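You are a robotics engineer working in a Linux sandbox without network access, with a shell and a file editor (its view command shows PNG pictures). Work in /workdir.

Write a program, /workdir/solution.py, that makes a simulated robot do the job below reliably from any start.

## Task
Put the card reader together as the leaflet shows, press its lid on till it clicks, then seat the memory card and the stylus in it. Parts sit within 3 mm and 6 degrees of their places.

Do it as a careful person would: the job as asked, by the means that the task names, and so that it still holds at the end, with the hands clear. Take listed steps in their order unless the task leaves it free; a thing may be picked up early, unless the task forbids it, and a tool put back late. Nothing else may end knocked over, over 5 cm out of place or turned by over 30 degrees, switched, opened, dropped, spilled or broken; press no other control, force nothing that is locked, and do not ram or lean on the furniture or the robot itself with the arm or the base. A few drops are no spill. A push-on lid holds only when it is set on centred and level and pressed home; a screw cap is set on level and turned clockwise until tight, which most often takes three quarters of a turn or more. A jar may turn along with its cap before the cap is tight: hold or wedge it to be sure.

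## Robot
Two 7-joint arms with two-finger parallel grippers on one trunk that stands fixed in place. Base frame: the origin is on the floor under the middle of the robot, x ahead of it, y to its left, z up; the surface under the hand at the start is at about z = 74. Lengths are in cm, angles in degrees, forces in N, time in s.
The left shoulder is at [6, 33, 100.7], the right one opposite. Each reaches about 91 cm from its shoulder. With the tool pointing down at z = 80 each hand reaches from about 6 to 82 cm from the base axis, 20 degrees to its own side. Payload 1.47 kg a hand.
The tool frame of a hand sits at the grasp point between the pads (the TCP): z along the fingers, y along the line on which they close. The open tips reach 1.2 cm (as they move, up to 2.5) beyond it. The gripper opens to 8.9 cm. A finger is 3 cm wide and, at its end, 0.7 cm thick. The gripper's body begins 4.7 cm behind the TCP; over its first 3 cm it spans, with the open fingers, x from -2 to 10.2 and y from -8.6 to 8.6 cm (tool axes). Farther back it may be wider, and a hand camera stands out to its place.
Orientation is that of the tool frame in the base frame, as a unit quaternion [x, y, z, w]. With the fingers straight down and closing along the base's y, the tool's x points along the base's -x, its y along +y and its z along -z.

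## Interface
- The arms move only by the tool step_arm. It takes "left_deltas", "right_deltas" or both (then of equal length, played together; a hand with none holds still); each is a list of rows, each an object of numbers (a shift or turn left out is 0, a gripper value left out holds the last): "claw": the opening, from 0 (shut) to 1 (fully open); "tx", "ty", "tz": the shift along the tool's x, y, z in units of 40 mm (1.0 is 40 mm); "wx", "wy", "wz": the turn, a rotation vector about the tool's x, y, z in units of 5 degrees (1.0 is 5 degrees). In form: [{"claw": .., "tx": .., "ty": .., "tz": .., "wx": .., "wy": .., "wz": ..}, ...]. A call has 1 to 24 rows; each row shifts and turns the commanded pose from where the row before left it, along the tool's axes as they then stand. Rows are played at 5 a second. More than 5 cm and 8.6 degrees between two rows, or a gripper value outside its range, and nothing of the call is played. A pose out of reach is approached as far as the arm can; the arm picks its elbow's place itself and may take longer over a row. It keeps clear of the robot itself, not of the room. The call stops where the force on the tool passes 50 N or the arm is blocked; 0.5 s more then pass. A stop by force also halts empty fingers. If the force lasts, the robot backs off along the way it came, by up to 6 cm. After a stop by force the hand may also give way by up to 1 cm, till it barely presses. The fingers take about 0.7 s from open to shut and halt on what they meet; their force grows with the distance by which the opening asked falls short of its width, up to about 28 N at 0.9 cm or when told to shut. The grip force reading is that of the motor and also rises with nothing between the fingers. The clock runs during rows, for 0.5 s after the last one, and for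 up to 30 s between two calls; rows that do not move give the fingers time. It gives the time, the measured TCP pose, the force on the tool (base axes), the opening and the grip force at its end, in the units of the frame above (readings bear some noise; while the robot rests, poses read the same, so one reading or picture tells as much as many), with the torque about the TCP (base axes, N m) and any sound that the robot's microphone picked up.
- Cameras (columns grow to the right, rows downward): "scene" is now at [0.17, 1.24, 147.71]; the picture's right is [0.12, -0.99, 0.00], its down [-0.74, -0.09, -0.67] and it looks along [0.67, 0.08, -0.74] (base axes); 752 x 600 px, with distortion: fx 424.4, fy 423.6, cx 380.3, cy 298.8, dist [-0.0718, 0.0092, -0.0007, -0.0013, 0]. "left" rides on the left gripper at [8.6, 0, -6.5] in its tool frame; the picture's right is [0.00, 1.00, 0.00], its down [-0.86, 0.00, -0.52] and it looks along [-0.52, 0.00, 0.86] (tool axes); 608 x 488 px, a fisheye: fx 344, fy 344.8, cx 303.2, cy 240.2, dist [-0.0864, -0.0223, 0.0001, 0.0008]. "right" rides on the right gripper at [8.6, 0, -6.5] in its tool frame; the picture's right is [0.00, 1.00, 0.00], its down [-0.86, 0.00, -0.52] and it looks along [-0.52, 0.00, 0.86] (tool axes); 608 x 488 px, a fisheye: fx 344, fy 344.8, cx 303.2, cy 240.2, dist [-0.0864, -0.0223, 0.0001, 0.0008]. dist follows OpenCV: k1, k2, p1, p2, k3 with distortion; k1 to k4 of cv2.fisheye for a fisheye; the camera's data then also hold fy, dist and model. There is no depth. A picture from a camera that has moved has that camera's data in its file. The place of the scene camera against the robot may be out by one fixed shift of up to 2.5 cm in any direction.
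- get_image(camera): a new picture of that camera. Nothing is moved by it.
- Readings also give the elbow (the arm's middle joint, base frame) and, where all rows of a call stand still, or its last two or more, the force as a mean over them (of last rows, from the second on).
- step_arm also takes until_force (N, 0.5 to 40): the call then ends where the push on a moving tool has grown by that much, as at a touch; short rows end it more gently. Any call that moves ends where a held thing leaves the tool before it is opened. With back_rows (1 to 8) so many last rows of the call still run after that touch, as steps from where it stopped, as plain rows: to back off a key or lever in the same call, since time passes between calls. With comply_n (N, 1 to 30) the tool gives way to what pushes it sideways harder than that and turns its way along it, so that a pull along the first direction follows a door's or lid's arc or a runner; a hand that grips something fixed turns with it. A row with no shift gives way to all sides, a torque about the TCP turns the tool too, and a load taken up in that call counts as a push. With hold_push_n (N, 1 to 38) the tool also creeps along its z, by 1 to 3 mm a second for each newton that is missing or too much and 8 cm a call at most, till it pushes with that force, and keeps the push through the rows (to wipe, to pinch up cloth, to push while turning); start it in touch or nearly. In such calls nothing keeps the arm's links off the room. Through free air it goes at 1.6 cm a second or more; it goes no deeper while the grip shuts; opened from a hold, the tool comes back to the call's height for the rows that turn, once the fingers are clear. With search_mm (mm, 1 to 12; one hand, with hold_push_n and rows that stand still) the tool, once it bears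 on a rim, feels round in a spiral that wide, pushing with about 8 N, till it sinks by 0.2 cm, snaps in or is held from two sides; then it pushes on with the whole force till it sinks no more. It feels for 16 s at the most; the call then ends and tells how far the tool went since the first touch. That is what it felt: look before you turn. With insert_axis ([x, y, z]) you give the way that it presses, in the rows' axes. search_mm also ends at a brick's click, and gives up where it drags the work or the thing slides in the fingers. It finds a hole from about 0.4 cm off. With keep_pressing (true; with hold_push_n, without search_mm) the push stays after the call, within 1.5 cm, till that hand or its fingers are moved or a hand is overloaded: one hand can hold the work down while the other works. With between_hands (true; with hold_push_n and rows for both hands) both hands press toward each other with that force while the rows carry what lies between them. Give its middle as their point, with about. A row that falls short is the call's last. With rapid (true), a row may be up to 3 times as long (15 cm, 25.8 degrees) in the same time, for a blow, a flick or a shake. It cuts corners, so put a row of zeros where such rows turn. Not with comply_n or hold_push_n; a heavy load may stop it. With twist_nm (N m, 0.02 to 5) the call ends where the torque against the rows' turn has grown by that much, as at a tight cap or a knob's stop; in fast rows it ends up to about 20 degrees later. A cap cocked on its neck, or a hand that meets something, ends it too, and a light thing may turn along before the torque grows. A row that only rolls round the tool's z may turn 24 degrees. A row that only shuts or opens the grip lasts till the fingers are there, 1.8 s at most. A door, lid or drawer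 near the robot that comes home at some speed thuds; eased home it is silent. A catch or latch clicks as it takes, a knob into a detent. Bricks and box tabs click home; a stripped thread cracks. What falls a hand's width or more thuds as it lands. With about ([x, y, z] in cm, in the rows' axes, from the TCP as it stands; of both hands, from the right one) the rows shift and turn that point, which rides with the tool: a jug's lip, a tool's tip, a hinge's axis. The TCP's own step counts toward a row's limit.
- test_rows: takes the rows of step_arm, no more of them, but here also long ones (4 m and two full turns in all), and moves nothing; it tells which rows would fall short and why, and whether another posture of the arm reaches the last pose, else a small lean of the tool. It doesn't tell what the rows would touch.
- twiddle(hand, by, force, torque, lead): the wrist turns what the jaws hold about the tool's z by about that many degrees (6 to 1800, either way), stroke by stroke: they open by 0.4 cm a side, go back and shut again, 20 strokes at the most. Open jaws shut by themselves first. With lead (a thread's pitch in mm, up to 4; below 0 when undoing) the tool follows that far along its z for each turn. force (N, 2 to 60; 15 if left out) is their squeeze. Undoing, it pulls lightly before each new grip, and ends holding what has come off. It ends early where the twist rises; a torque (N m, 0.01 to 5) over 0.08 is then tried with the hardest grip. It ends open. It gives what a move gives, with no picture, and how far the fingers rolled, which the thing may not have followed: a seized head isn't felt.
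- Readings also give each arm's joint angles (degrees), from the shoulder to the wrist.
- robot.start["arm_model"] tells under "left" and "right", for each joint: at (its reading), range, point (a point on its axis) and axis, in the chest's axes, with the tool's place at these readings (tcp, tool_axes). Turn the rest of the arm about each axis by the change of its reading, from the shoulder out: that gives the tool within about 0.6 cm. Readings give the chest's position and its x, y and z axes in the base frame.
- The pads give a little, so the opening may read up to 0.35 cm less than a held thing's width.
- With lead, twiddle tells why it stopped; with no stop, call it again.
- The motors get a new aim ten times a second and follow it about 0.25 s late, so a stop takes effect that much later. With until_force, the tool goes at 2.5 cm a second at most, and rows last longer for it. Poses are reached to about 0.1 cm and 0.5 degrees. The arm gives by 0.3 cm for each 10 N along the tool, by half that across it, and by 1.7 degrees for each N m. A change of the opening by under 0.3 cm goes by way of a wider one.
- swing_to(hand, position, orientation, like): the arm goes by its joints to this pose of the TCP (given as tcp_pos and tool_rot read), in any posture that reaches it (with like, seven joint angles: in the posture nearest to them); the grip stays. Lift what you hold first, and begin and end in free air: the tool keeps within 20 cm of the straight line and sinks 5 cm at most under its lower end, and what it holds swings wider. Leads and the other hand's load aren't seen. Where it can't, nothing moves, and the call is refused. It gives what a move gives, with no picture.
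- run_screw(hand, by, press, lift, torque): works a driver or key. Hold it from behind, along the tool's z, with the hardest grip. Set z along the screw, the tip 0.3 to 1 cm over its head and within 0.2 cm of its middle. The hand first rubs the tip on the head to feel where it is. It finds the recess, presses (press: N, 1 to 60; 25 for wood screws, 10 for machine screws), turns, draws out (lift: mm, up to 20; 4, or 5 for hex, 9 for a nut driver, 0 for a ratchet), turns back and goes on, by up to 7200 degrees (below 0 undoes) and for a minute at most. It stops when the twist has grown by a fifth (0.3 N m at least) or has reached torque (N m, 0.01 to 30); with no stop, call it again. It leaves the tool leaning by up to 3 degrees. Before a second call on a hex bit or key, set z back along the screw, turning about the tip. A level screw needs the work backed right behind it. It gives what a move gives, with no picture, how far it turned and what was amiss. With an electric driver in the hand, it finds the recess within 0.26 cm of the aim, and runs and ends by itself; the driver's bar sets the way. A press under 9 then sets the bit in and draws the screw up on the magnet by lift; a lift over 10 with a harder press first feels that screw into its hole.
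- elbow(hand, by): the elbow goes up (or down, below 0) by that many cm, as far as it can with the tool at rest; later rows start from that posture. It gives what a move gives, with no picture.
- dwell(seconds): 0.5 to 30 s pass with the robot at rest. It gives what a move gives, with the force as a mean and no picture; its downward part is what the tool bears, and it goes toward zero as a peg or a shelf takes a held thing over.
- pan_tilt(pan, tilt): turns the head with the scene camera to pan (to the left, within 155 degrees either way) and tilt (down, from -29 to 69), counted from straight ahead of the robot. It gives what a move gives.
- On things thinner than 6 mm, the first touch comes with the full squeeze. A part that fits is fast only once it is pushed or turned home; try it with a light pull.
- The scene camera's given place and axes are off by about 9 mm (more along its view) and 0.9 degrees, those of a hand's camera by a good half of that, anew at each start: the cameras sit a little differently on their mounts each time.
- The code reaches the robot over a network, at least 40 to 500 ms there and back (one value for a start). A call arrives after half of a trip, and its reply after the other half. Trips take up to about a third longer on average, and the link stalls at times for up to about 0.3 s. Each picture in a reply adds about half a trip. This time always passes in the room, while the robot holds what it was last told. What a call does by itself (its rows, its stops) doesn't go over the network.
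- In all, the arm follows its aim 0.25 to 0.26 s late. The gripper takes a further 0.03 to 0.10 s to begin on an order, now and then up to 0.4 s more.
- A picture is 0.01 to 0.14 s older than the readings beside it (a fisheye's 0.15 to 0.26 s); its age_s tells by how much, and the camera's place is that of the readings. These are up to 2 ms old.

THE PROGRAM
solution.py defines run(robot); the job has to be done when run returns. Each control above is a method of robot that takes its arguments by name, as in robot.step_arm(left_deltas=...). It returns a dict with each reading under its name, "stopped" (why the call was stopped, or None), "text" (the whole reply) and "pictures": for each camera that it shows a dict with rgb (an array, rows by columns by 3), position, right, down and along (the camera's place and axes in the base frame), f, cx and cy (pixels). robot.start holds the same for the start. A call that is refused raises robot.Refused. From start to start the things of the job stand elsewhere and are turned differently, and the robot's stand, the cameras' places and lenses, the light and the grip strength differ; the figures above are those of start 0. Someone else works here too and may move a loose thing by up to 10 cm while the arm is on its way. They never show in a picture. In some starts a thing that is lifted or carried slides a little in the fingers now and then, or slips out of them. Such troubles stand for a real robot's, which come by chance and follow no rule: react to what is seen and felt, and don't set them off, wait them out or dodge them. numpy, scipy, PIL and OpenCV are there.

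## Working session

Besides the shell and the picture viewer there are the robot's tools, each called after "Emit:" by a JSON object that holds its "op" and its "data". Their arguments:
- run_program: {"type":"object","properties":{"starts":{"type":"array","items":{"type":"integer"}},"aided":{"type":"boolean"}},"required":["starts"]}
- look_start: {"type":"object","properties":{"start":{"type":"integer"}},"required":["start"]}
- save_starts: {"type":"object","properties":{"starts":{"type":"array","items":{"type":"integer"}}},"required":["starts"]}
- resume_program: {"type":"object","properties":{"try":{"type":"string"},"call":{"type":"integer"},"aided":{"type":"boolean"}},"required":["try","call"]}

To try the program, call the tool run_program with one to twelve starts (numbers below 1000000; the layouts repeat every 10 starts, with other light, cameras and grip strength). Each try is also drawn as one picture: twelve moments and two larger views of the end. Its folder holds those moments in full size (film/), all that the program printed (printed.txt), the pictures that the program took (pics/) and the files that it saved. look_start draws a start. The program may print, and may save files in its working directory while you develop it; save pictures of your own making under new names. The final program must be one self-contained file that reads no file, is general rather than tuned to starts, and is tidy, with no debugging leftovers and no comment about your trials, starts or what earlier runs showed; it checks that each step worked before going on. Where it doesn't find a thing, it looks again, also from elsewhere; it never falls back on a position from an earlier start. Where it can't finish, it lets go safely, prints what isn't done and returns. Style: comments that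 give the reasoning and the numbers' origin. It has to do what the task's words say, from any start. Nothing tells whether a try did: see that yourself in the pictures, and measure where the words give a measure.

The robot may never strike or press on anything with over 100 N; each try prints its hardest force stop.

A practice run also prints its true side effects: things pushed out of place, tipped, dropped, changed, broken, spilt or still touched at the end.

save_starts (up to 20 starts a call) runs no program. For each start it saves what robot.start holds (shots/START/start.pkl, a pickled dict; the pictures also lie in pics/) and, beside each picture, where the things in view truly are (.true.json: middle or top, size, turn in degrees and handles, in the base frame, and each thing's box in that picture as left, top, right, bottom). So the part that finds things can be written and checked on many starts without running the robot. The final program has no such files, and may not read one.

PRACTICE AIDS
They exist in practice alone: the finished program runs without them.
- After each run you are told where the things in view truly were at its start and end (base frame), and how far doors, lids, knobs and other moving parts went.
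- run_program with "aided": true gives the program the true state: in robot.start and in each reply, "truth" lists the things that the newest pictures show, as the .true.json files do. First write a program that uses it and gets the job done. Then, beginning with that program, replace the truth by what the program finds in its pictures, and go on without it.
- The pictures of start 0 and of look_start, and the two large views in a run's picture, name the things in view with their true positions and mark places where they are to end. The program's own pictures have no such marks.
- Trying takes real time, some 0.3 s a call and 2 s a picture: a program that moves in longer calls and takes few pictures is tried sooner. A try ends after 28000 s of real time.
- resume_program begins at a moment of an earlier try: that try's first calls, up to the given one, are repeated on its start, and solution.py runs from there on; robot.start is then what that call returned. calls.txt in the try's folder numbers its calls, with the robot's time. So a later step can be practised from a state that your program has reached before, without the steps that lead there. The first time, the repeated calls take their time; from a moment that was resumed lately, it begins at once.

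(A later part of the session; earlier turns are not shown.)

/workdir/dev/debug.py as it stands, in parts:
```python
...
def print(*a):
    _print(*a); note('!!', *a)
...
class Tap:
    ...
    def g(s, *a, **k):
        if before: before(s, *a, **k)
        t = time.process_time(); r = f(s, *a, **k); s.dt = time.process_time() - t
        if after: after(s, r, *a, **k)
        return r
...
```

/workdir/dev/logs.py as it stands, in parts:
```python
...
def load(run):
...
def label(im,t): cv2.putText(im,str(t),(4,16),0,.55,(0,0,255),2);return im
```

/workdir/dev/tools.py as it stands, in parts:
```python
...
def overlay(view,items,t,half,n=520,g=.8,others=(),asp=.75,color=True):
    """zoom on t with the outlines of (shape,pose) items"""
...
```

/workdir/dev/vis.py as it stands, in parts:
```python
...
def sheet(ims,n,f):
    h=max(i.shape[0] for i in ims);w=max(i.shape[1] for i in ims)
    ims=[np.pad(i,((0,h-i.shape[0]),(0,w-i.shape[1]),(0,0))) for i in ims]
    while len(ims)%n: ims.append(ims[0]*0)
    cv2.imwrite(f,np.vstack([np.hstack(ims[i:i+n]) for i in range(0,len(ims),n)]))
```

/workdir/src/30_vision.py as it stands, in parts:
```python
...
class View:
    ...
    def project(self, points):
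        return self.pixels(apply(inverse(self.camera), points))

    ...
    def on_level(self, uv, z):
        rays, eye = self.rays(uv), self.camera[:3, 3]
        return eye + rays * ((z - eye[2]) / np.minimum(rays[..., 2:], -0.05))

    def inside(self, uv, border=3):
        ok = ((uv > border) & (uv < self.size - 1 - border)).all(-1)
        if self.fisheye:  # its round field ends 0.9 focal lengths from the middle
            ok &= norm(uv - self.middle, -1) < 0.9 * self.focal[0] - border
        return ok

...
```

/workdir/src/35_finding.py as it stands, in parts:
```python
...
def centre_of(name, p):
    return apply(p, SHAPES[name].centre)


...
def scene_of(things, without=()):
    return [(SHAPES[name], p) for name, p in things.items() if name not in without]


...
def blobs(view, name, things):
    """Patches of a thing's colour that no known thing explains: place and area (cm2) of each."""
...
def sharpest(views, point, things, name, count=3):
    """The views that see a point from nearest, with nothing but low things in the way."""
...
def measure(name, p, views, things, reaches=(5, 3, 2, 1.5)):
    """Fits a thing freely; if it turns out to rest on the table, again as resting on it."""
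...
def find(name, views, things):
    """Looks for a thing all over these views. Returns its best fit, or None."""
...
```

```bash
cd /workdir; export OMP_NUM_THREADS=1; (python dev/t8.py 0,1,2,3,4 > /tmp/t8a.txt 2>&1 &  python dev/t8.py 5,6,7,8,9 > /tmp/t8b.txt 2>&1; wait); cat /tmp/t8a.txt /tmp/t8b.txt | cut -c1-80
```

```text
== 0
   shell aside stylus ('right', 'w1.37', 'cost 11.9', '', 'tilt 5->15', 'grasp',
   shell ('right', 'w5.00', 'cost 4.1', 'final', 'tilt 0->0', 'grasp', array([1.
   board ('right', 'w0.78', 'cost 4.0', 'final', 'tilt 0->0', 'grasp', array([-1
   battery ('right', 'w2.80', 'cost 4.2', 'final', 'tilt 0->0', 'grasp', array([
   sleeve ('right', 'w1.10', 'cost 5.1', 'final', 'tilt 0->0', 'grasp', array([0
   button ('right', 'w1.28', 'cost 5.0', 'final', 'tilt 0->0', 'grasp', array([-
   pipe ('right', 'w0.98', 'cost 5.6', 'final', 'tilt 0->0', 'grasp', array([-0.
   lid ('left', 'w5.60', 'cost 3.7', 'final', 'tilt 0->0', 'grasp', array([0.  ,
   card ('right', 'w0.21', 'cost 4.3', 'final', 'tilt 2->0', 'grasp', array([0. 
   stylus ('left', 'w2.75', 'cost 7.2', 'final', 'tilt 45->45', 'grasp', array([
== 1
   shell aside stylus ('right', 'w2.75', 'cost 11.7', '', 'tilt 2->0', 'grasp', 
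   shell ('left', 'w5.00', 'cost 3.8', 'final', 'tilt 0->0', 'grasp', array([0. 
   board ('left', 'w0.78', 'cost 4.2', 'final', 'tilt 0->0', 'grasp', array([-1.
   battery ('right', 'w2.80', 'cost 4.3', 'final', 'tilt 0->0', 'grasp', array([
   sleeve ('left', 'w1.10', 'cost 5.0', 'final', 'tilt 0->0', 'grasp', array([0.
   button ('left', 'w1.28', 'cost 5.0', 'final', 'tilt 0->0', 'grasp', array([0.
   pipe ('right', 'w0.98', 'cost 5.7', 'final', 'tilt 0->0', 'grasp', array([-0.
   lid ('left', 'w5.60', 'cost 3.4', 'final', 'tilt 0->0', 'grasp', array([-0.4 
   card ('right', 'w0.21', 'cost 4.9', 'final', 'tilt 16->15', 'grasp', array([0
   stylus ('left', 'w2.75', 'cost 7.5', 'final', 'tilt 45->45', 'grasp', array([
== 2
   shell aside stylus ('left', 'w6.90', 'cost 13.7', '', 'tilt 9->30', 'grasp', 
   shell ('left', 'w5.00', 'cost 3.9', 'final', 'tilt 0->0', 'grasp', array([0. 
   board ('left', 'w0.78', 'cost 4.3', 'final', 'tilt 15->15', 'grasp', array([-
   battery ('left', 'w2.80', 'cost 4.2', 'final', 'tilt 0->0', 'grasp', array([0
   sleeve ('left', 'w1.10', 'cost 6.8', 'final', 'tilt 30->30', 'grasp', array([
   button ('right', 'w1.28', 'cost 5.0', 'final', 'tilt 0->0', 'grasp', array([-
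   pipe ('right', 'w0.98', 'cost 5.6', 'final', 'tilt 0->0', 'grasp', array([-0.
   lid ('left', 'w5.60', 'cost 3.3', 'final', 'tilt 0->0', 'grasp', array([0.  ,
   card ('right', 'w2.40', 'cost 6.6', 'final', 'tilt 14->15', 'grasp', array([-
   stylus ('left', 'w2.75', 'cost 7.3', 'final', 'tilt 45->45', 'grasp', array([
== 3
   shell ('left', 'w5.00', 'cost 3.7', 'final', 'tilt 0->0', 'grasp', array([0. 
   board ('left', 'w0.78', 'cost 4.7', 'final', 'tilt 16->0', 'grasp', array([-1
   battery ('left', 'w2.80', 'cost 4.1', 'final', 'tilt 0->0', 'grasp', array([0
   sleeve ('left', 'w1.10', 'cost 5.0', 'final', 'tilt 0->0', 'grasp', array([0.
   button ('left', 'w1.28', 'cost 5.1', 'final', 'tilt 0->0', 'grasp', array([0.
   pipe ('left', 'w0.98', 'cost 5.6', 'final', 'tilt 0->0', 'grasp', array([0.4 
   lid ('left', 'w5.60', 'cost 3.2', 'final', 'tilt 0->0', 'grasp', array([0.4 ,
   card ('left', 'w0.21', 'cost 4.2', 'final', 'tilt 1->0', 'grasp', array([0.  
   stylus ('right', 'w2.05', 'cost 3.2', 'final', 'tilt 0->0', 'grasp', array([0
== 4
   shell aside stylus ('right', 'w2.75', 'cost 11.4', '', 'tilt 10->15', 'grasp'
   shell aside board ('right', 'w3.00', 'cost 8.9', '', 'tilt 22->30', 'grasp', 
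   shell ('left', 'w5.00', 'cost 3.7', 'final', 'tilt 0->0', 'grasp', array([0. 
   board ('right', 'w0.78', 'cost 4.2', 'final', 'tilt 0->0', 'grasp', array([-1
   battery ('left', 'w2.80', 'cost 4.1', 'final', 'tilt 0->0', 'grasp', array([0
   sleeve ('left', 'w1.10', 'cost 5.4', 'final', 'tilt 15->15', 'grasp', array([
   button ('right', 'w1.28', 'cost 5.0', 'final', 'tilt 0->0', 'grasp', array([-
   pipe ('left', 'w0.98', 'cost 6.7', 'final', 'tilt 15->15', 'grasp', array([-0
   lid ('left', 'w5.60', 'cost 3.3', 'final', 'tilt 0->0', 'grasp', array([0.  ,
   card ('right', 'w0.21', 'cost 4.2', 'final', 'tilt 1->0', 'grasp', array([0. 
   stylus ('left', 'w2.75', 'cost 7.4', 'final', 'tilt 45->45', 'grasp', array([
== 5
   shell aside stylus ('right', 'w1.37', 'cost 12.2', '', 'tilt 6->15', 'grasp',
   shell ('right', 'w5.00', 'cost 3.8', 'final', 'tilt 0->0', 'grasp', array([0.
   board ('right', 'w0.78', 'cost 4.9', 'final', 'tilt 15->15', 'grasp', array([
   battery ('left', 'w2.80', 'cost 4.2', 'final', 'tilt 0->0', 'grasp', array([0
   sleeve ('right', 'w1.10', 'cost 5.2', 'final', 'tilt 0->0', 'grasp', array([-
   button ('left', 'w1.28', 'cost 4.9', 'final', 'tilt 0->0', 'grasp', array([0.
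   pipe ('right', 'w0.98', 'cost 6.2', 'final', 'tilt 0->0', 'grasp', array([-0.
   lid ('left', 'w5.60', 'cost 3.5', 'final', 'tilt 15->15', 'grasp', array([0.5
   card ('right', 'w0.21', 'cost 3.9', 'final', 'tilt 1->0', 'grasp', array([0. 
   stylus ('left', 'w2.75', 'cost 7.2', 'final', 'tilt 45->45', 'grasp', array([
== 6
   shell ('left', 'w5.00', 'cost 3.8', 'final', 'tilt 0->0', 'grasp', array([0. 
   board ('left', 'w0.78', 'cost 4.1', 'final', 'tilt 0->0', 'grasp', array([-1.
   battery ('right', 'w2.80', 'cost 4.2', 'final', 'tilt 0->0', 'grasp', array([
   sleeve ('right', 'w1.10', 'cost 5.1', 'final', 'tilt 0->0', 'grasp', array([0
   button ('left', 'w1.28', 'cost 4.9', 'final', 'tilt 0->0', 'grasp', array([0.
   pipe ('right', 'w0.98', 'cost 5.6', 'final', 'tilt 0->0', 'grasp', array([-0.
   lid ('left', 'w5.60', 'cost 3.2', 'final', 'tilt 0->0', 'grasp', array([0.  ,
   card ('right', 'w0.21', 'cost 3.9', 'final', 'tilt 2->0', 'grasp', array([0. 
   stylus ('left', 'w2.75', 'cost 7.2', 'final', 'tilt 45->45', 'grasp', array([
== 7
   shell ('left', 'w5.00', 'cost 3.8', 'final', 'tilt 0->0', 'grasp', array([0. 
   board ('left', 'w0.78', 'cost 4.4', 'final', 'tilt 15->15', 'grasp', array([-
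   battery ('left', 'w2.80', 'cost 4.1', 'final', 'tilt 0->0', 'grasp', array([0
   sleeve ('right', 'w1.10', 'cost 5.0', 'final', 'tilt 0->0', 'grasp', array([0
   button ('left', 'w1.28', 'cost 5.3', 'final', 'tilt 0->0', 'grasp', array([0.
   pipe ('right', 'w0.98', 'cost 5.6', 'final', 'tilt 0->0', 'grasp', array([-0.
   lid ('right', 'w5.60', 'cost 3.3', 'final', 'tilt 0->0', 'grasp', array([0.  
   card ('right', 'w0.21', 'cost 4.1', 'final', 'tilt 1->0', 'grasp', array([0. 
   stylus ('right', 'w6.90', 'cost 15.0', '', 'tilt 30->30', 'grasp', array([-0.
   stylus ('left', 'w2.75', 'cost 7.2', 'final', 'tilt 45->45', 'grasp', array([
== 8
   shell ('left', 'w5.00', 'cost 3.8', 'final', 'tilt 0->0', 'grasp', array([0. 
   board ('left', 'w0.78', 'cost 4.0', 'final', 'tilt 0->0', 'grasp', array([-1.
   battery ('left', 'w2.80', 'cost 4.4', 'final', 'tilt 0->0', 'grasp', array([0
   sleeve ('left', 'w1.10', 'cost 5.0', 'final', 'tilt 0->0', 'grasp', array([0.
   button ('left', 'w1.28', 'cost 4.9', 'final', 'tilt 0->0', 'grasp', array([0.
   pipe ('right', 'w0.98', 'cost 26.0', '', 'tilt 0->0', 'grasp', array([-2.17, 
   pipe ('left', 'w0.98', 'cost 16.8', '', 'tilt 60->30', 'grasp', array([-2.19,
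   pipe ('left', 'w0.98', 'cost 5.7', 'final', 'tilt 0->0', 'grasp', array([0.4 
   lid ('right', 'w5.60', 'cost 3.3', 'final', 'tilt 0->0', 'grasp', array([0.  
   card ('right', 'w2.40', 'cost 6.3', 'final', 'tilt 7->15', 'grasp', array([-0
   stylus ('left', 'w2.05', 'cost 6.2', 'final', 'tilt 52->30', 'grasp', array([
== 9
   shell aside stylus ('right', 'w6.90', 'cost 14.8', '', 'tilt 25->45', 'grasp'
   shell ('left', 'w5.00', 'cost 3.7', 'final', 'tilt 0->0', 'grasp', array([0. 
   board ('left', 'w0.78', 'cost 4.1', 'final', 'tilt 0->0', 'grasp', array([-1.
   battery ('left', 'w2.80', 'cost 4.4', 'final', 'tilt 15->15', 'grasp', array(
   sleeve ('right', 'w1.10', 'cost 5.1', 'final', 'tilt 0->0', 'grasp', array([0
   button ('right', 'w1.28', 'cost 5.2', 'final', 'tilt 0->0', 'grasp', array([-
   pipe ('left', 'w0.98', 'cost 5.7', 'final', 'tilt 1->0', 'grasp', array([0.4 
   lid ('left', 'w5.60', 'cost 3.2', 'final', 'tilt 0->0', 'grasp', array([0.  ,
   card ('right', 'w0.21', 'cost 4.1', 'final', 'tilt 1->0', 'grasp', array([0. 
   stylus ('left', 'w2.75', 'cost 7.5', 'final', 'tilt 45->45', 'grasp', array([
```

Emit:
{"op": "run_program", "data": {"starts": [1,2,4,5,6,8], "aided": true}}

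```text
start 1: the program ran to its end; ended at 667 s after 269 calls; force stops 0; side effects: none; picture: runs/014_start1/film.png
truly, at the start (base frame, cm): reader shell middle [64.0, 7.6, 74.6], turned -64.0 degrees; circuit board middle [54.6, 16.2, 74.8], turned 1.0 degrees; battery pack middle [43.7, 9.7, 74.9], turned -60.0 degrees; brass sleeve middle [53.3, -8.4, 75.4], turned 59.0 degrees; red button middle [58.0, -3.2, 75.1], turned 32.0 degrees; light pipe middle [58.1, -11.6, 75.2], turned 44.0 degrees; memory card middle [72.0, -3.5, 76.0], turned -90.0 degrees; reader stylus tool middle [65.6, 4.8, 76.2], turned -54.0 degrees; reader lid middle [73.9, 42.8, 75.2], turned -3.0 degrees
truly, at the end (base frame, cm): reader shell middle [41.4, -4.5, 74.6], turned -1.0 degrees; red button middle [38.7, -5.2, 76.4], turned -78.0 degrees; light pipe middle [40.8, -5.4, 76.1], turned -23.0 degrees; memory card middle [39.9, -3.3, 76.6], turned -2.0 degrees; reader stylus tool middle [44.4, -3.1, 77.7], turned -1.0 degrees; reader lid middle [41.4, -4.5, 75.8], turned -1.0 degrees
stylus: the right arm did not arrive: stopped in row 1 (left hand): the held thing left the tool; the commanded pose is now the measured one
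The card reader is put together.
calls 269 real 744 cpu 155

start 2: the program ran to its end; ended at 833 s after 327 calls; force stops 0; side effects: none; picture: runs/014_start2/film.png
truly, at the start (base frame, cm): reader shell middle [69.6, 9.3, 74.6], turned -122.0 degrees; circuit board middle [78.3, 29.5, 74.8], turned 130.0 degrees; battery pack middle [60.6, 19.9, 74.9], turned 30.0 degrees; brass sleeve middle [78.5, 1.0, 75.4], turned -132.0 degrees; red button middle [59.5, -17.0, 75.1], turned -2.0 degrees; light pipe middle [63.9, -18.0, 75.2], turned -172.0 degrees; memory card middle [77.0, -8.5, 76.0], turned -90.0 degrees; reader stylus tool middle [70.3, 7.5, 75.7], turned -140.0 degrees; reader lid middle [60.9, -2.8, 75.2], turned 171.0 degrees
truly, at the end (base frame, cm): reader shell middle [43.7, -1.3, 74.6], turned -9.0 degrees; red button middle [40.9, -1.6, 76.4], turned -179.0 degrees; memory card middle [42.3, 0.2, 76.6], turned -10.0 degrees; reader stylus tool middle [46.8, -0.3, 77.7], turned -9.0 degrees; reader lid middle [43.7, -1.3, 75.8], turned -9.0 degrees
shell: the left arm did not arrive: stopped in row 4 (left hand): the held thing left the tool; the commanded pose is now the measured one
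board: the board is not where it was
stylus: the reader is not where it was
The card reader is put together.
calls 327 real 908 cpu 164

start 4: the program ran to its end; ended at 743 s after 310 calls; force stops 0; side effects: none; picture: runs/014_start4/film.png
truly, at the start (base frame, cm): reader shell middle [66.1, 1.3, 74.6], turned -96.0 degrees; circuit board middle [70.9, 2.2, 75.5], turned -60.0 degrees; battery pack middle [64.7, 22.2, 74.9], turned 90.0 degrees; brass sleeve middle [74.4, 9.9, 75.4], turned -158.0 degrees; red button middle [67.9, -28.2, 75.1], turned 169.0 degrees; light pipe middle [76.7, 3.8, 75.2], turned 111.0 degrees; memory card middle [72.0, -13.5, 76.0], turned -90.0 degrees; reader stylus tool middle [62.8, 1.8, 75.4], turned -137.0 degrees; reader lid middle [52.9, 10.8, 75.2], turned -141.0 degrees
truly, at the end (base frame, cm): reader shell middle [49.1, -7.1, 74.6], turned 0.0 degrees; brass sleeve middle [52.1, -5.6, 75.7], turned 158.0 degrees; red button middle [46.5, -7.9, 76.4], turned -174.0 degrees; light pipe middle [48.5, -8.0, 76.1], turned 143.0 degrees; memory card middle [47.6, -5.9, 76.6], turned 0.0 degrees; reader stylus tool middle [52.1, -5.5, 77.7], turned 0.0 degrees; reader lid middle [49.1, -7.1, 75.8], turned 0.0 degrees
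shell: the fingers missed the shell
The card reader is put together.
calls 310 real 763 cpu 133

start 5: the program ran to its end; ended at 1043 s after 339 calls; force stops 0; side effects: none; picture: runs/014_start5/film.png
truly, at the start (base frame, cm): reader shell middle [64.7, -14.4, 74.6], turned -86.0 degrees; circuit board middle [73.7, -11.8, 74.8], turned -93.0 degrees; battery pack middle [55.5, 20.1, 74.9], turned -46.0 degrees; brass sleeve middle [74.1, -24.6, 75.4], turned -142.0 degrees; red button middle [49.3, -16.6, 75.1], turned 54.0 degrees; light pipe middle [71.3, -4.5, 75.2], turned -160.0 degrees; memory card middle [72.0, -23.5, 76.0], turned -90.0 degrees; reader stylus tool middle [63.7, -18.6, 75.5], turned 146.0 degrees; reader lid middle [69.5, 4.7, 75.2], turned 106.0 degrees
truly, at the end (base frame, cm): reader shell middle [46.3, 8.2, 74.6], turned 13.0 degrees; circuit board middle [44.9, 7.9, 75.5], turned 13.0 degrees; battery pack middle [48.0, -6.9, 74.9], turned -180.0 degrees; brass sleeve middle [74.1, -24.6, 75.4], turned -142.0 degrees; red button middle [49.3, -16.6, 75.1], turned 54.0 degrees; light pipe middle [71.3, -4.5, 75.2], turned -160.0 degrees; memory card middle [72.0, -23.5, 76.0], turned -90.0 degrees; reader stylus tool middle [49.6, 6.4, 75.5], turned -169.0 degrees; reader lid middle [69.5, 4.7, 75.2], turned 106.0 degrees
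board: the fingers missed the board
board: the reader is not where it was
battery: the reader is not where it was
battery: the reader is not where it was
battery: the reader is not where it was
battery: the reader is not where it was
battery: the reader is not where it was
Not in place: battery, sleeve, button, pipe, lid, card, stylus
calls 339 real 1175 cpu 353

start 6: the program ran to its end; ended at 741 s after 285 calls; force stops 0; side effects: none; picture: runs/014_start6/film.png
truly, at the start (base frame, cm): reader shell middle [62.9, -3.3, 74.6], turned 49.0 degrees; circuit board middle [52.0, 18.8, 74.8], turned -179.0 degrees; battery pack middle [50.4, 10.8, 74.9], turned 57.0 degrees; brass sleeve middle [55.1, -24.6, 75.4], turned 76.0 degrees; red button middle [40.6, -25.0, 75.1], turned 152.0 degrees; light pipe middle [64.1, -15.5, 75.2], turned -133.0 degrees; memory card middle [67.0, -18.5, 76.0], turned -90.0 degrees; reader stylus tool middle [57.9, -17.4, 75.0], turned -81.0 degrees; reader lid middle [65.1, 31.4, 75.2], turned 161.0 degrees
truly, at the end (base frame, cm): reader shell middle [46.6, -2.2, 74.6], turned 2.0 degrees; brass sleeve middle [49.4, -0.6, 75.7], turned 67.0 degrees; red button middle [43.9, -3.0, 76.4], turned 170.0 degrees; light pipe middle [46.0, -3.1, 76.1], turned 136.0 degrees; memory card middle [44.9, -1.0, 76.6], turned 2.0 degrees; reader stylus tool middle [49.4, -0.7, 77.7], turned 2.0 degrees; reader lid middle [46.6, -2.2, 75.8], turned 2.0 degrees
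button: the button is not where it was
lid: the left arm did not arrive: stopped in row 13 (left hand): the held thing left the tool; the commanded pose is now the measured one
lid: the left arm did not arrive: stopped in row 16 (left hand): the held thing left the tool; the commanded pose is now the measured one
The card reader is put together.
calls 285 real 726 cpu 137

start 8: the program ran to its end; ended at 910 s after 329 calls; force stops 0; side effects: none; picture: runs/014_start8/film.png
truly, at the start (base frame, cm): reader shell middle [49.7, -14.2, 74.6], turned -75.0 degrees; circuit board middle [63.6, 11.0, 74.8], turned -134.0 degrees; battery pack middle [74.7, 23.2, 74.9], turned 40.0 degrees; brass sleeve middle [64.3, 1.3, 75.4], turned -179.0 degrees; red button middle [57.7, 5.5, 75.1], turned 123.0 degrees; light pipe middle [73.8, -12.6, 74.5], turned -170.0 degrees; memory card middle [72.2, -8.5, 76.0], turned -90.0 degrees; reader stylus tool middle [66.9, -14.4, 75.0], turned -166.0 degrees; reader lid middle [50.9, 13.6, 75.2], turned 60.0 degrees
truly, at the end (base frame, cm): reader shell middle [44.2, -1.8, 74.6], turned -3.0 degrees; brass sleeve middle [47.2, -0.4, 75.7], turned -169.0 degrees; red button middle [41.5, -2.5, 76.4], turned 56.0 degrees; light pipe middle [43.6, -2.7, 76.1], turned -157.0 degrees; memory card middle [42.7, -0.5, 76.6], turned -2.0 degrees; reader stylus tool middle [47.1, -0.4, 77.7], turned -4.0 degrees; reader lid middle [44.2, -1.8, 75.8], turned -3.0 degrees
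pipe: the fingers met something on their way to the pipe
The card reader is put together.
calls 329 real 831 cpu 146
```

```bash
cd /workdir; grep -v '^\[2[0-9]\]    ' runs/014_start5/notes.txt | cut -c1-200 | head -120
```

```text
[2]     swing_to left [-27.0, -2.7, -1.7, 118.9, -0.1, 64.0, -86.5]
[4]     swing_to right [-26.3, -2.6, -2.3, 119.0, -0.2, 63.8, -86.8]
[35]     swing_to left [-29.1, -2.8, 0.4, 119.0, -0.1, 64.0, -86.5]
[43]     leaflet [ 83.28 -17.54  74.  ] y-97.6 t0.0 
[43]     stand [ 72.54 -34.92  74.  ] y90.2 t0.0 
[43]     rack [ 64.05 -28.42  74.  ] y90.1 t0.0 
[43]     cradle [62.54  5.05 74.  ] y90.1 t0.0 
[43]     card holder [ 72.04 -23.47  74.  ] y90.4 t0.0 
[43]     lid [69.5   4.74 74.  ] y106.4 t0.0 
[43]     battery [55.46 20.12 74.  ] y134.4 t0.0 
[43]     board [ 73.7  -11.71  74.  ] y-92.7 t0.0 
[43]     button [ 49.32 -16.52  74.  ] y8.4 t0.0 
[43]     pipe [71.26 -4.46 74.  ] y-28.2 t0.0 
[43]     card [ 72.   -23.43  74.37] y-89.7 t0.1 
[43]     sleeve [ 74.13 -24.56  74.  ] y7.5 t0.0 
[43]     shell [ 64.73 -14.3   74.  ] y-85.5 t0.0 
[43]    lost {'stylus'} cpu 155
[43] mounts [ 0.02  0.39 -0.29 -0.02 -0.21  0.41] [-0.04  0.99  0.13  0.9   0.42 -0.15]
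[43] == advance shell lost {'stylus'} t 116
[43] plan shell ('right', 'w5.00', 'cost 3.8', 'final', 'tilt 0->0', 'goal [46.  0. 74.] y0.0 t0.0') cpu 1
[52] picked shell [ 64.71 -14.31  74.  ] y-85.5 t0.0 w 5.10 vs plan mm[-0.  -0.  -1.1] deg[ 0. -0. -0.]
[55]   fit set_down shell 0.38/430
[56]    stop {'until_force': 3.0} [46.05  0.04 76.91] F [-0.5, -0.2, 0.3] w 5.1 stopped in row 12 (right hand): touch
[60] set down; goal [46.  0. 74.] y0.0 t0.0 lost {'stylus'}
[60] == advance board lost {'stylus'} t 116
[60] plan board ('right', 'w0.78', 'cost 4.9', 'final', 'tilt 15->15', 'goal [44.69  0.05 74.7 ] y-0.1 t0.0') cpu 1
[70] !! board: the fingers missed the board
[74] == advance board lost {'stylus', 'board'} t 224
[74] search board
[78]   found [80.36 -5.3  74.  ] y-89.2 t0.0 cpu 4
[78] == advance board lost {'stylus'} t 224
[78] plan board ('right', 'w3.00', 'cost 7.7', 'final', 'tilt 30->30', 'goal [44.69  0.05 74.7 ] y-0.1 t0.0') cpu 0
[85] picked board [80.4  -5.27 74.  ] y-89.2 t0.0 w 3.01 vs plan mm[-0.   0.   0.8] deg[ 0. -0.  0.]
[86]  beside [-6.53  1.01 -4.69] cpu 0.3
[88]  watcher [ 9.54 14.16 11.28] tool y [ 1. -0.  0.] twist 106 56
[90]   fit sight board 0.74/697 shell 0.55/877
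[90]  sight held mm[ 0.4 -0.3  0.4] deg[-0.   0.2 -0.1] reader mm[0.3 0.1 0.3] deg[-0.  -0.1  0.1] home [44.49  0.98 78.38]
[92]    stop {'until_force': 3.0} [44.56  0.68 78.93] F [0.4, 0.4, 1.0] w 3.01 stopped in row 9 (right hand): touch
[93]    stop {'until_force': 3.0} [44.54  1.04 78.94] F [-0.3, -0.6, 0.7] w 3.01 stopped in row 11 (right hand): touch
[94]    stop {'until_force': 3.0} [44.45  1.04 78.93] F [-0.2, 0.6, 0.3] w 3.01 stopped in row 8 (right hand): touch
[95]    TEXT ['the right tool went since the first touch: [-0.11, 0.28, -0.11]']
[95]    stop {'hold_push_n': 6, 'search_mm': 3} [44.33  1.34 78.8 ] F [-0.2, 0.1, 4.5] w 3.01 
[99]   fit sight board 0.75/692 shell 0.12/820
[99] !! board: the reader is not where it was
[103] == advance board lost {'shell', 'stylus'} t 309
[103] search shell
[108]   found [47.23 -1.08 74.03] y-0.6 t0.1 cpu 13
[108] == advance board lost set() t 325
[110]     swing_to left [-25.8, -3.1, -3.0, 119.4, 0.0, 63.5, -87.0]
[110]  beside [-6.54  0.08 -4.67] cpu 0.3
[112]  watcher [12.33 11.21 11.3 ] tool y [ 1.   -0.01  0.  ] twist 105 52
[114]   fit sight board 0.76/664 shell 0.70/755
[114]  sight held mm[ 0.  -0.2  0.5] deg[-1.   0.  -0.1] reader mm[-0.5 -0.5 -0.2] deg[-0.  -0.1  0. ] home [45.55 -0.25 78.32]
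[116]    stop {'until_force': 3.0} [45.62 -0.19 78.32] F [-0.3, -0.7, 0.7] w 3.01 stopped in row 15 (right hand): touch
[116]  inserted at [45.62 -0.19 78.32]
[121]   fit inspect board 0.71/895 shell 0.68/664
[121] inspect board True [ 0.03 -0.02  0.17  0.04] lost set() seated ['shell']
[121] == advance battery lost set() t 358
[121] plan battery ('left', 'w2.40', 'cost 6.6', 'final', 'tilt 0->0', 'goal [50.13 -1.87 74.37] y179.5 t0.0') cpu 3
[132] picked battery [55.5  20.14 74.  ] y-45.9 t0.0 w 2.40 vs plan mm[-0.  -0.   0.3] deg[ 0.  0. -0.]
[133]  beside [-6.02 -2.95 -1.13] cpu 0.3
[136]  watcher [13.66 -4.   11.31] tool y [ 1.   -0.01  0.  ] twist 138 -47
[138]   fit sight battery 0.95/214 board 0.70/849 shell 0.49/527
[138]  sight held mm[-0.5  0.1 -0.3] deg[-0.3  0.  -0.1] reader mm[ 0.2  0.1 -0.1] deg[-0.  0. -0.] home [50.11 -3.56 78.34]
[140]     elbow left [36.5, 31.5, 3.5, 101.7, -2.5, 46.5, 130.9]
[140]    TEXT ['left hand out of reach, approached as far as the arm can: row 1']
[142]    stop {'until_force': 3.0} [50.38 -3.95 80.19] F [0.0, -0.2, 0.7] w 2.4 stopped in row 6 (left hand): touch
[143]    stop {'until_force': 3.0} [50.35 -3.91 80.17] F [-0.3, 0.6, 0.4] w 2.4 stopped in row 5 (left hand): touch
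[144]    stop {'until_force': 3.0} [50.38 -3.91 80.14] F [-0.4, 0.5, 1.1] w 2.4 stopped in row 4 (left hand): touch
[145]    TEXT ['the left tool went since the first touch: [0.14, 0.45, -0.6]']
[145]    stop {'hold_push_n': 6, 'search_mm': 3} [50.58 -3.56 79.43] F [0.7, -0.1, 0.4] w 2.4 stopped in row 3 (left hand): it sank and bears again, or is held from two sides
[149]   fit sight battery 0.88/192 board 0.18/835 shell 0.10/520
[149] !! battery: the reader is not where it was
[153] == advance battery lost {'board'} t 456
[153] search board
[159]   found [45.44  0.85 74.68] y2.8 t0.1 cpu 27
[159] == advance battery lost set() t 466
[159] unload
[161]     swing_to right [-23.5, -2.8, -5.2, 119.1, -0.3, 63.8, -86.3]
[164]   fit set_down battery 0.94/116
[165]    stop {'until_force': 3.0} [ 40.34 -14.07  77.98] F [-0.4, -0.3, -0.3] w 2.4 stopped in row 18 (left hand): touch
[169] set down; goal [ 40. -14.  74.] y-90.0 t0.0 lost set()
[169] == advance battery lost set() t 527
[169] plan battery ('left', 'w2.40', 'cost 5.8', 'final', 'tilt 0->0', 'goal [49.78  0.3  74.36] y-177.1 t0.0') cpu 1
[176] picked battery [ 39.73 -13.95  74.  ] y-90.9 t0.0 w 2.39 vs plan mm[-0.   0.  -0.6] deg[ 0.  0. -0.]
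[177]  beside [-5.84 -3.3  -1.14] cpu 0.3
[180]  watcher [13.66 -4.   11.31] tool y [1.   0.05 0.  ] twist 115 -44
[182]   fit sight battery 0.91/197 board 0.76/781 shell 0.49/451
[182]  sight held mm[-0.5 -0.5 -0. ] deg[-0.3  0.1  0.2] reader mm[ 0.2  0.8 -0.2] deg[-0.1  0.   0.2] home [49.88 -1.74 78.11]
[184]    stop {'until_force': 3.0} [50.14 -2.14 80.06] F [0.3, 0.7, -0.2] w 2.39 stopped in row 5 (left hand): touch
[185]    stop {'until_force': 3.0} [50.12 -2.09 80.06] F [-1.1, 1.1, 0.7] w 2.39 stopped in row 4 (left hand): touch
[186]    stop {'until_force': 3.0} [50.15 -2.14 80.03] F [0.2, 0.6, 0.2] w 2.39 stopped in row 4 (left hand): touch
[187]    TEXT ['the left tool went since the first touch: [0.2, 0.3, -0.52]']
[187]    stop {'hold_push_n': 6, 'search_mm': 3} [50.39 -1.91 79.45] F [-0.3, 0.0, 0.1] w 2.39 stopped in row 3 (left hand): it sank and bears again, or is held from two sides
[191]   fit sight battery 0.91/181 board 0.19/787 shell 0.12/510
[191] !! battery: the reader is not where it was
[195] == advance battery lost {'board'} t 590
[195] search board
[201]   found [45.46  2.54 74.65] y4.7 t0.1 cpu 11
[201] == advance battery lost set() t 600
[201] unload
[203]     swing_to right [-26.7, -3.1, -2.1, 119.4, -0.1, 63.5, -86.9]
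[206]   fit set_down battery 0.90/119
[207]    stop {'until_force': 3.0} [ 41.92 -11.17  77.86] F [0.4, -0.8, 0.6] w 2.39 stopped in row 17 (left hand): touch
[211] set down; goal [ 42. -10.  74.] y180.0 t0.0 lost set()
[211] == advance battery lost set() t 645
[211] plan battery ('left', 'w2.40', 'cost 5.5', 'final', 'tilt 0->0', 'goal [49.82  2.13 74.33] y-175.2 t0.0') cpu 2
[218] picked battery [41.94 -9.84 74.  ] y179.8 t0.0 w 2.40 vs plan mm[-0.  -0.   0.2] deg[ 0. -0. -0.]
[219]  beside [-6.81 -2.58 -1.17] cpu 0.3
[222]  watcher [ -3.77 -14.37  13.56] tool y [ 1.    0.08 -0.  ] twist 117 -74
[224]   fit sight battery 0.91/203 board 0.70/399 shell 0.55/260
[224]  sight held mm[-0.4 -0.3 -0.2] deg[0.  0.1 0.3] reader mm[0.1 0.6 0.2] deg[-0.  -0.  -0.1] home [49.96  0.45 77.99]
[226]    stop {'until_force': 3.0} [50.21  0.09 80.11] F [0.1, 0.0, 0.9] w 2.4 stopped in row 4 (left hand): touch
[227]    stop {'until_force': 3.0} [50.21  0.05 80.11] F [-0.5, 0.2, 1.2] w 2.4 stopped in row 3 (left hand): touch
[228]    stop {'until_force': 3.0} [50.23  0.07 80.12] F [0.3, 0.4, 1.2] w 2.4 stopped in row 4 (left hand): touch
[229]    TEXT ['the left tool went since the first touch: [0.03, 0.17, -0.63]']
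[229]    stop {'hold_push_n': 6, 'search_mm': 3} [50.27  0.23 79.46] F [0.3, 0.1, 1.2] w 2.4 stopped in row 3 (left hand): it sank and bears again, or is held from two sides
[233]   fit sight battery 0.62/202 board 0.10/362 shell 0.08/232
[233] !! battery: the reader is not where it was
[237] == advance battery lost {'board'} t 708
```

View /workdir/runs/014_start5/film.png

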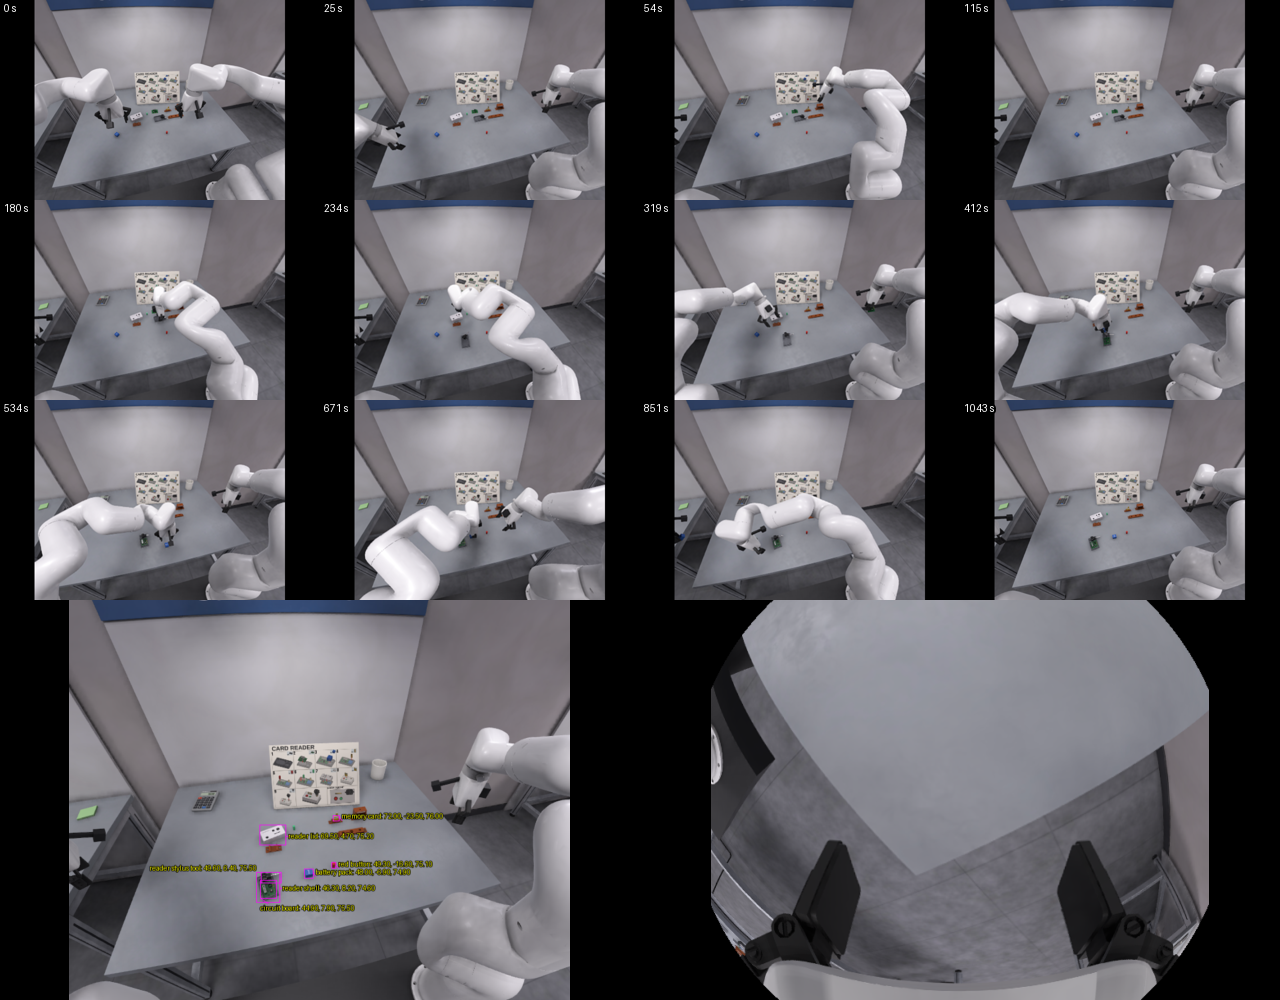

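```bash
cd /workdir; cat > dev/t24.py <<'E'
from logs import *
V,C=load(sys.argv[1]);keys=[k for k in sorted(V) if k<=int(sys.argv[2])];name=sys.argv[3]
views=[V[k] for k in keys];nxt=V[[k for k in sorted(V) if k>keys[-1]][0]]
things=dict(nxt.things);things.pop(name,None)
M={}
for k in sorted(V):
    if k>keys[-1] and V[k].side not in M: M[V[k].side]=V[k].mount
for v in views: v.mount=M[v.side]
T={}
for v in views: T.update(v.truth)
c=np.array(T[name]['centre']);print(T[name])
ims=[]
for v in views:
    if v.inside(v.project(c),10):
        b=[(uv,a) for uv,a in blobs(v,name,{n:p for n,p in things.items() if n!='shell'}) if a>.8]
        print(v.n,[(v.on_level(uv,75)[:2].round(1),round(a,1)) for uv,a in b])
        ims.append(label(overlay(v,[],c,7,n=420,g=.7),v.n))
sheet(ims,4,'/tmp/a.png')
t0=time.time();g=find(name,views,{n:p for n,p in things.items() if n!='shell'});print(g and (g.centre,g.agreement),time.time()-t0)
t0=time.time();g=find(name,views,things);print(g and (g.centre,g.agreement),time.time()-t0)
E
OMP_NUM_THREADS=1 python dev/t24.py 014_start5 43 stylus
```

```text
{'name': 'reader stylus tool', 'centre': [63.7, -18.6, 75.5], 'size': [3.9, 2.1, 6.9], 'yaw': 146.0, 'tilt': 79, 'foot_top_z': [73.8, 77.3]}
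18 [(array([26.9, -3.8]), np.float64(15.8)), (array([ 65.6, -16.5]), np.float64(9.2))]
20 [(array([ 72.8, -12.4]), np.float64(1.0)), (array([ 65.2, -15.4]), np.float64(24.2))]
22 [(array([ 65.3, -17.7]), np.float64(5.6))]
37 [(array([ 26.7, -12.5]), np.float64(11.0))]
39 [(array([ 65., -17.]), np.float64(9.0))]
43 [(array([ 75.4, -12.2]), np.float64(0.8)), (array([ 67.5, -11.4]), np.float64(1.2)), (array([ 73.8, -23.2]), np.float64(1.2)), (array([ 68., -18.]), np.float64(0.9)), (array([ 74.6, -33.4]), np.float64(1.2)), (array([ 64.7, -18.2]), np.float64(1.2))]
(array([ 63.595, -18.558,  75.741]), np.float64(0.4149564582002495)) 62.094153881073
None 63.3487811088562
```

View /tmp/a.png

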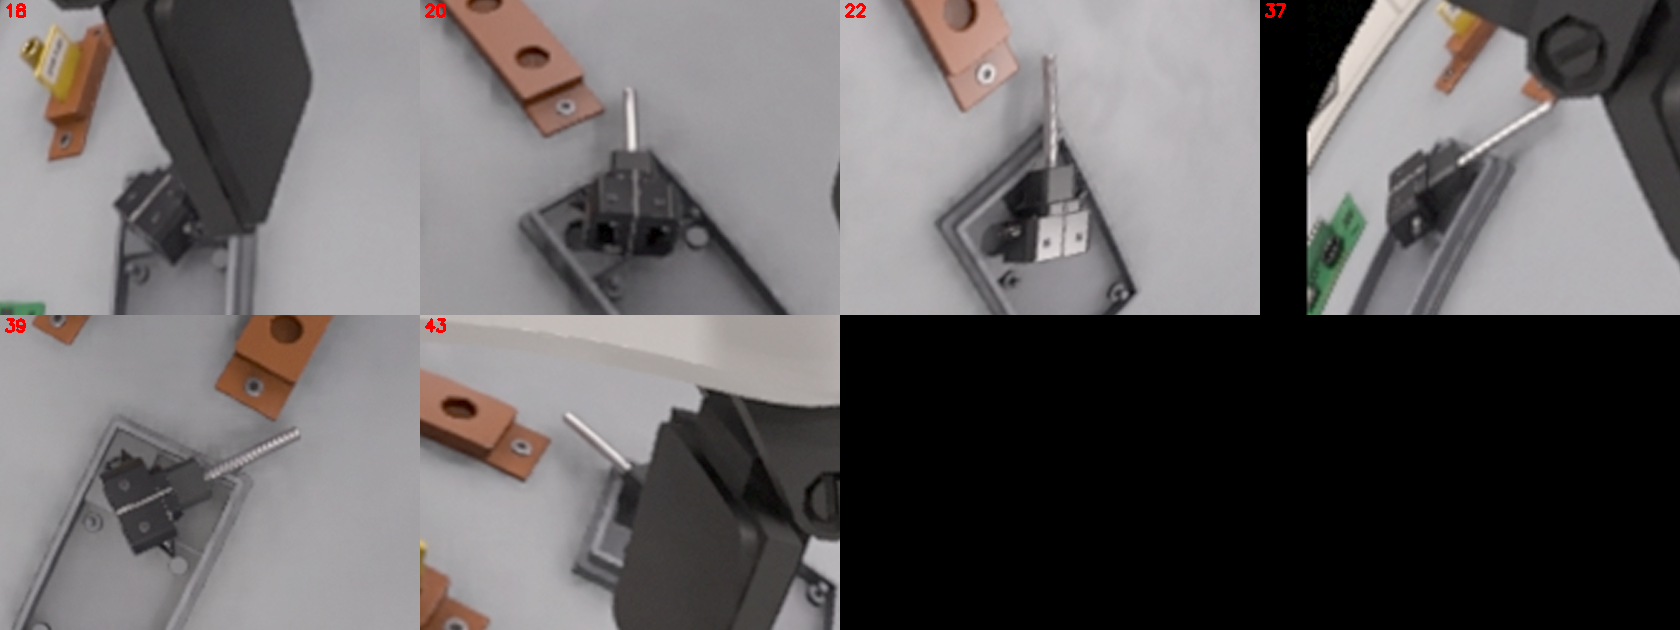

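```bash
cd /workdir; cat > dev/t25.py <<'E'
from logs import *
ims=[]
for run in sys.argv[1].split(','):
    V,C=load(run);keys=sorted(V)
    nxt=next(V[k] for k in keys if 'shell' in V[k].things)
    M={}
    for k in keys:
        if k>=nxt.n and V[k].side not in M: M[V[k].side]=V[k].mount
    views=[V[k] for k in keys if k<nxt.n]
    for v in views: v.mount=M[v.side]
    things=dict(nxt.things)
    if 'stylus' not in things: things['stylus']=pickle.load(open(f'dev/things{run[-1]}.pkl','rb'))['stylus']
    p=things['stylus'];near=sharpest(views,centre_of('stylus',p),things,'stylus')
    for th in (things,{n:q for n,q in things.items() if n!='shell'}):
        g=measure('stylus',p,near,th);print(run,round(g.agreement,2),[round(measure('stylus',g.pose,[v],th).agreement,2) for v in near])
    g=measure('stylus',p,near,things)
    for v in near: ims.append(label(overlay(v,[(g.shape,g.pose)],g.centre,5,n=560,g=.6,others=scene_of(things,['stylus'])),v.n))
sheet(ims,3,'/tmp/a.png')
E
OMP_NUM_THREADS=1 python dev/t25.py 014_start5,014_start1,014_start2,014_start4
```

```text
014_start5 0.5 [np.float64(0.36), np.float64(0.65)]
014_start5 0.44 [np.float64(0.35), np.float64(0.61)]
014_start1 0.62 [np.float64(0.73), np.float64(0.5), np.float64(0.67)]
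014_start1 0.6 [np.float64(0.71), np.float64(0.49), np.float64(0.64)]
014_start2 0.66 [np.float64(0.68), np.float64(0.58), np.float64(0.67)]
014_start2 0.66 [np.float64(0.66), np.float64(0.56), np.float64(0.67)]
014_start4 0.75 [np.float64(0.84), np.float64(0.77), np.float64(0.67)]
014_start4 0.74 [np.float64(0.83), np.float64(0.77), np.float64(0.67)]
```

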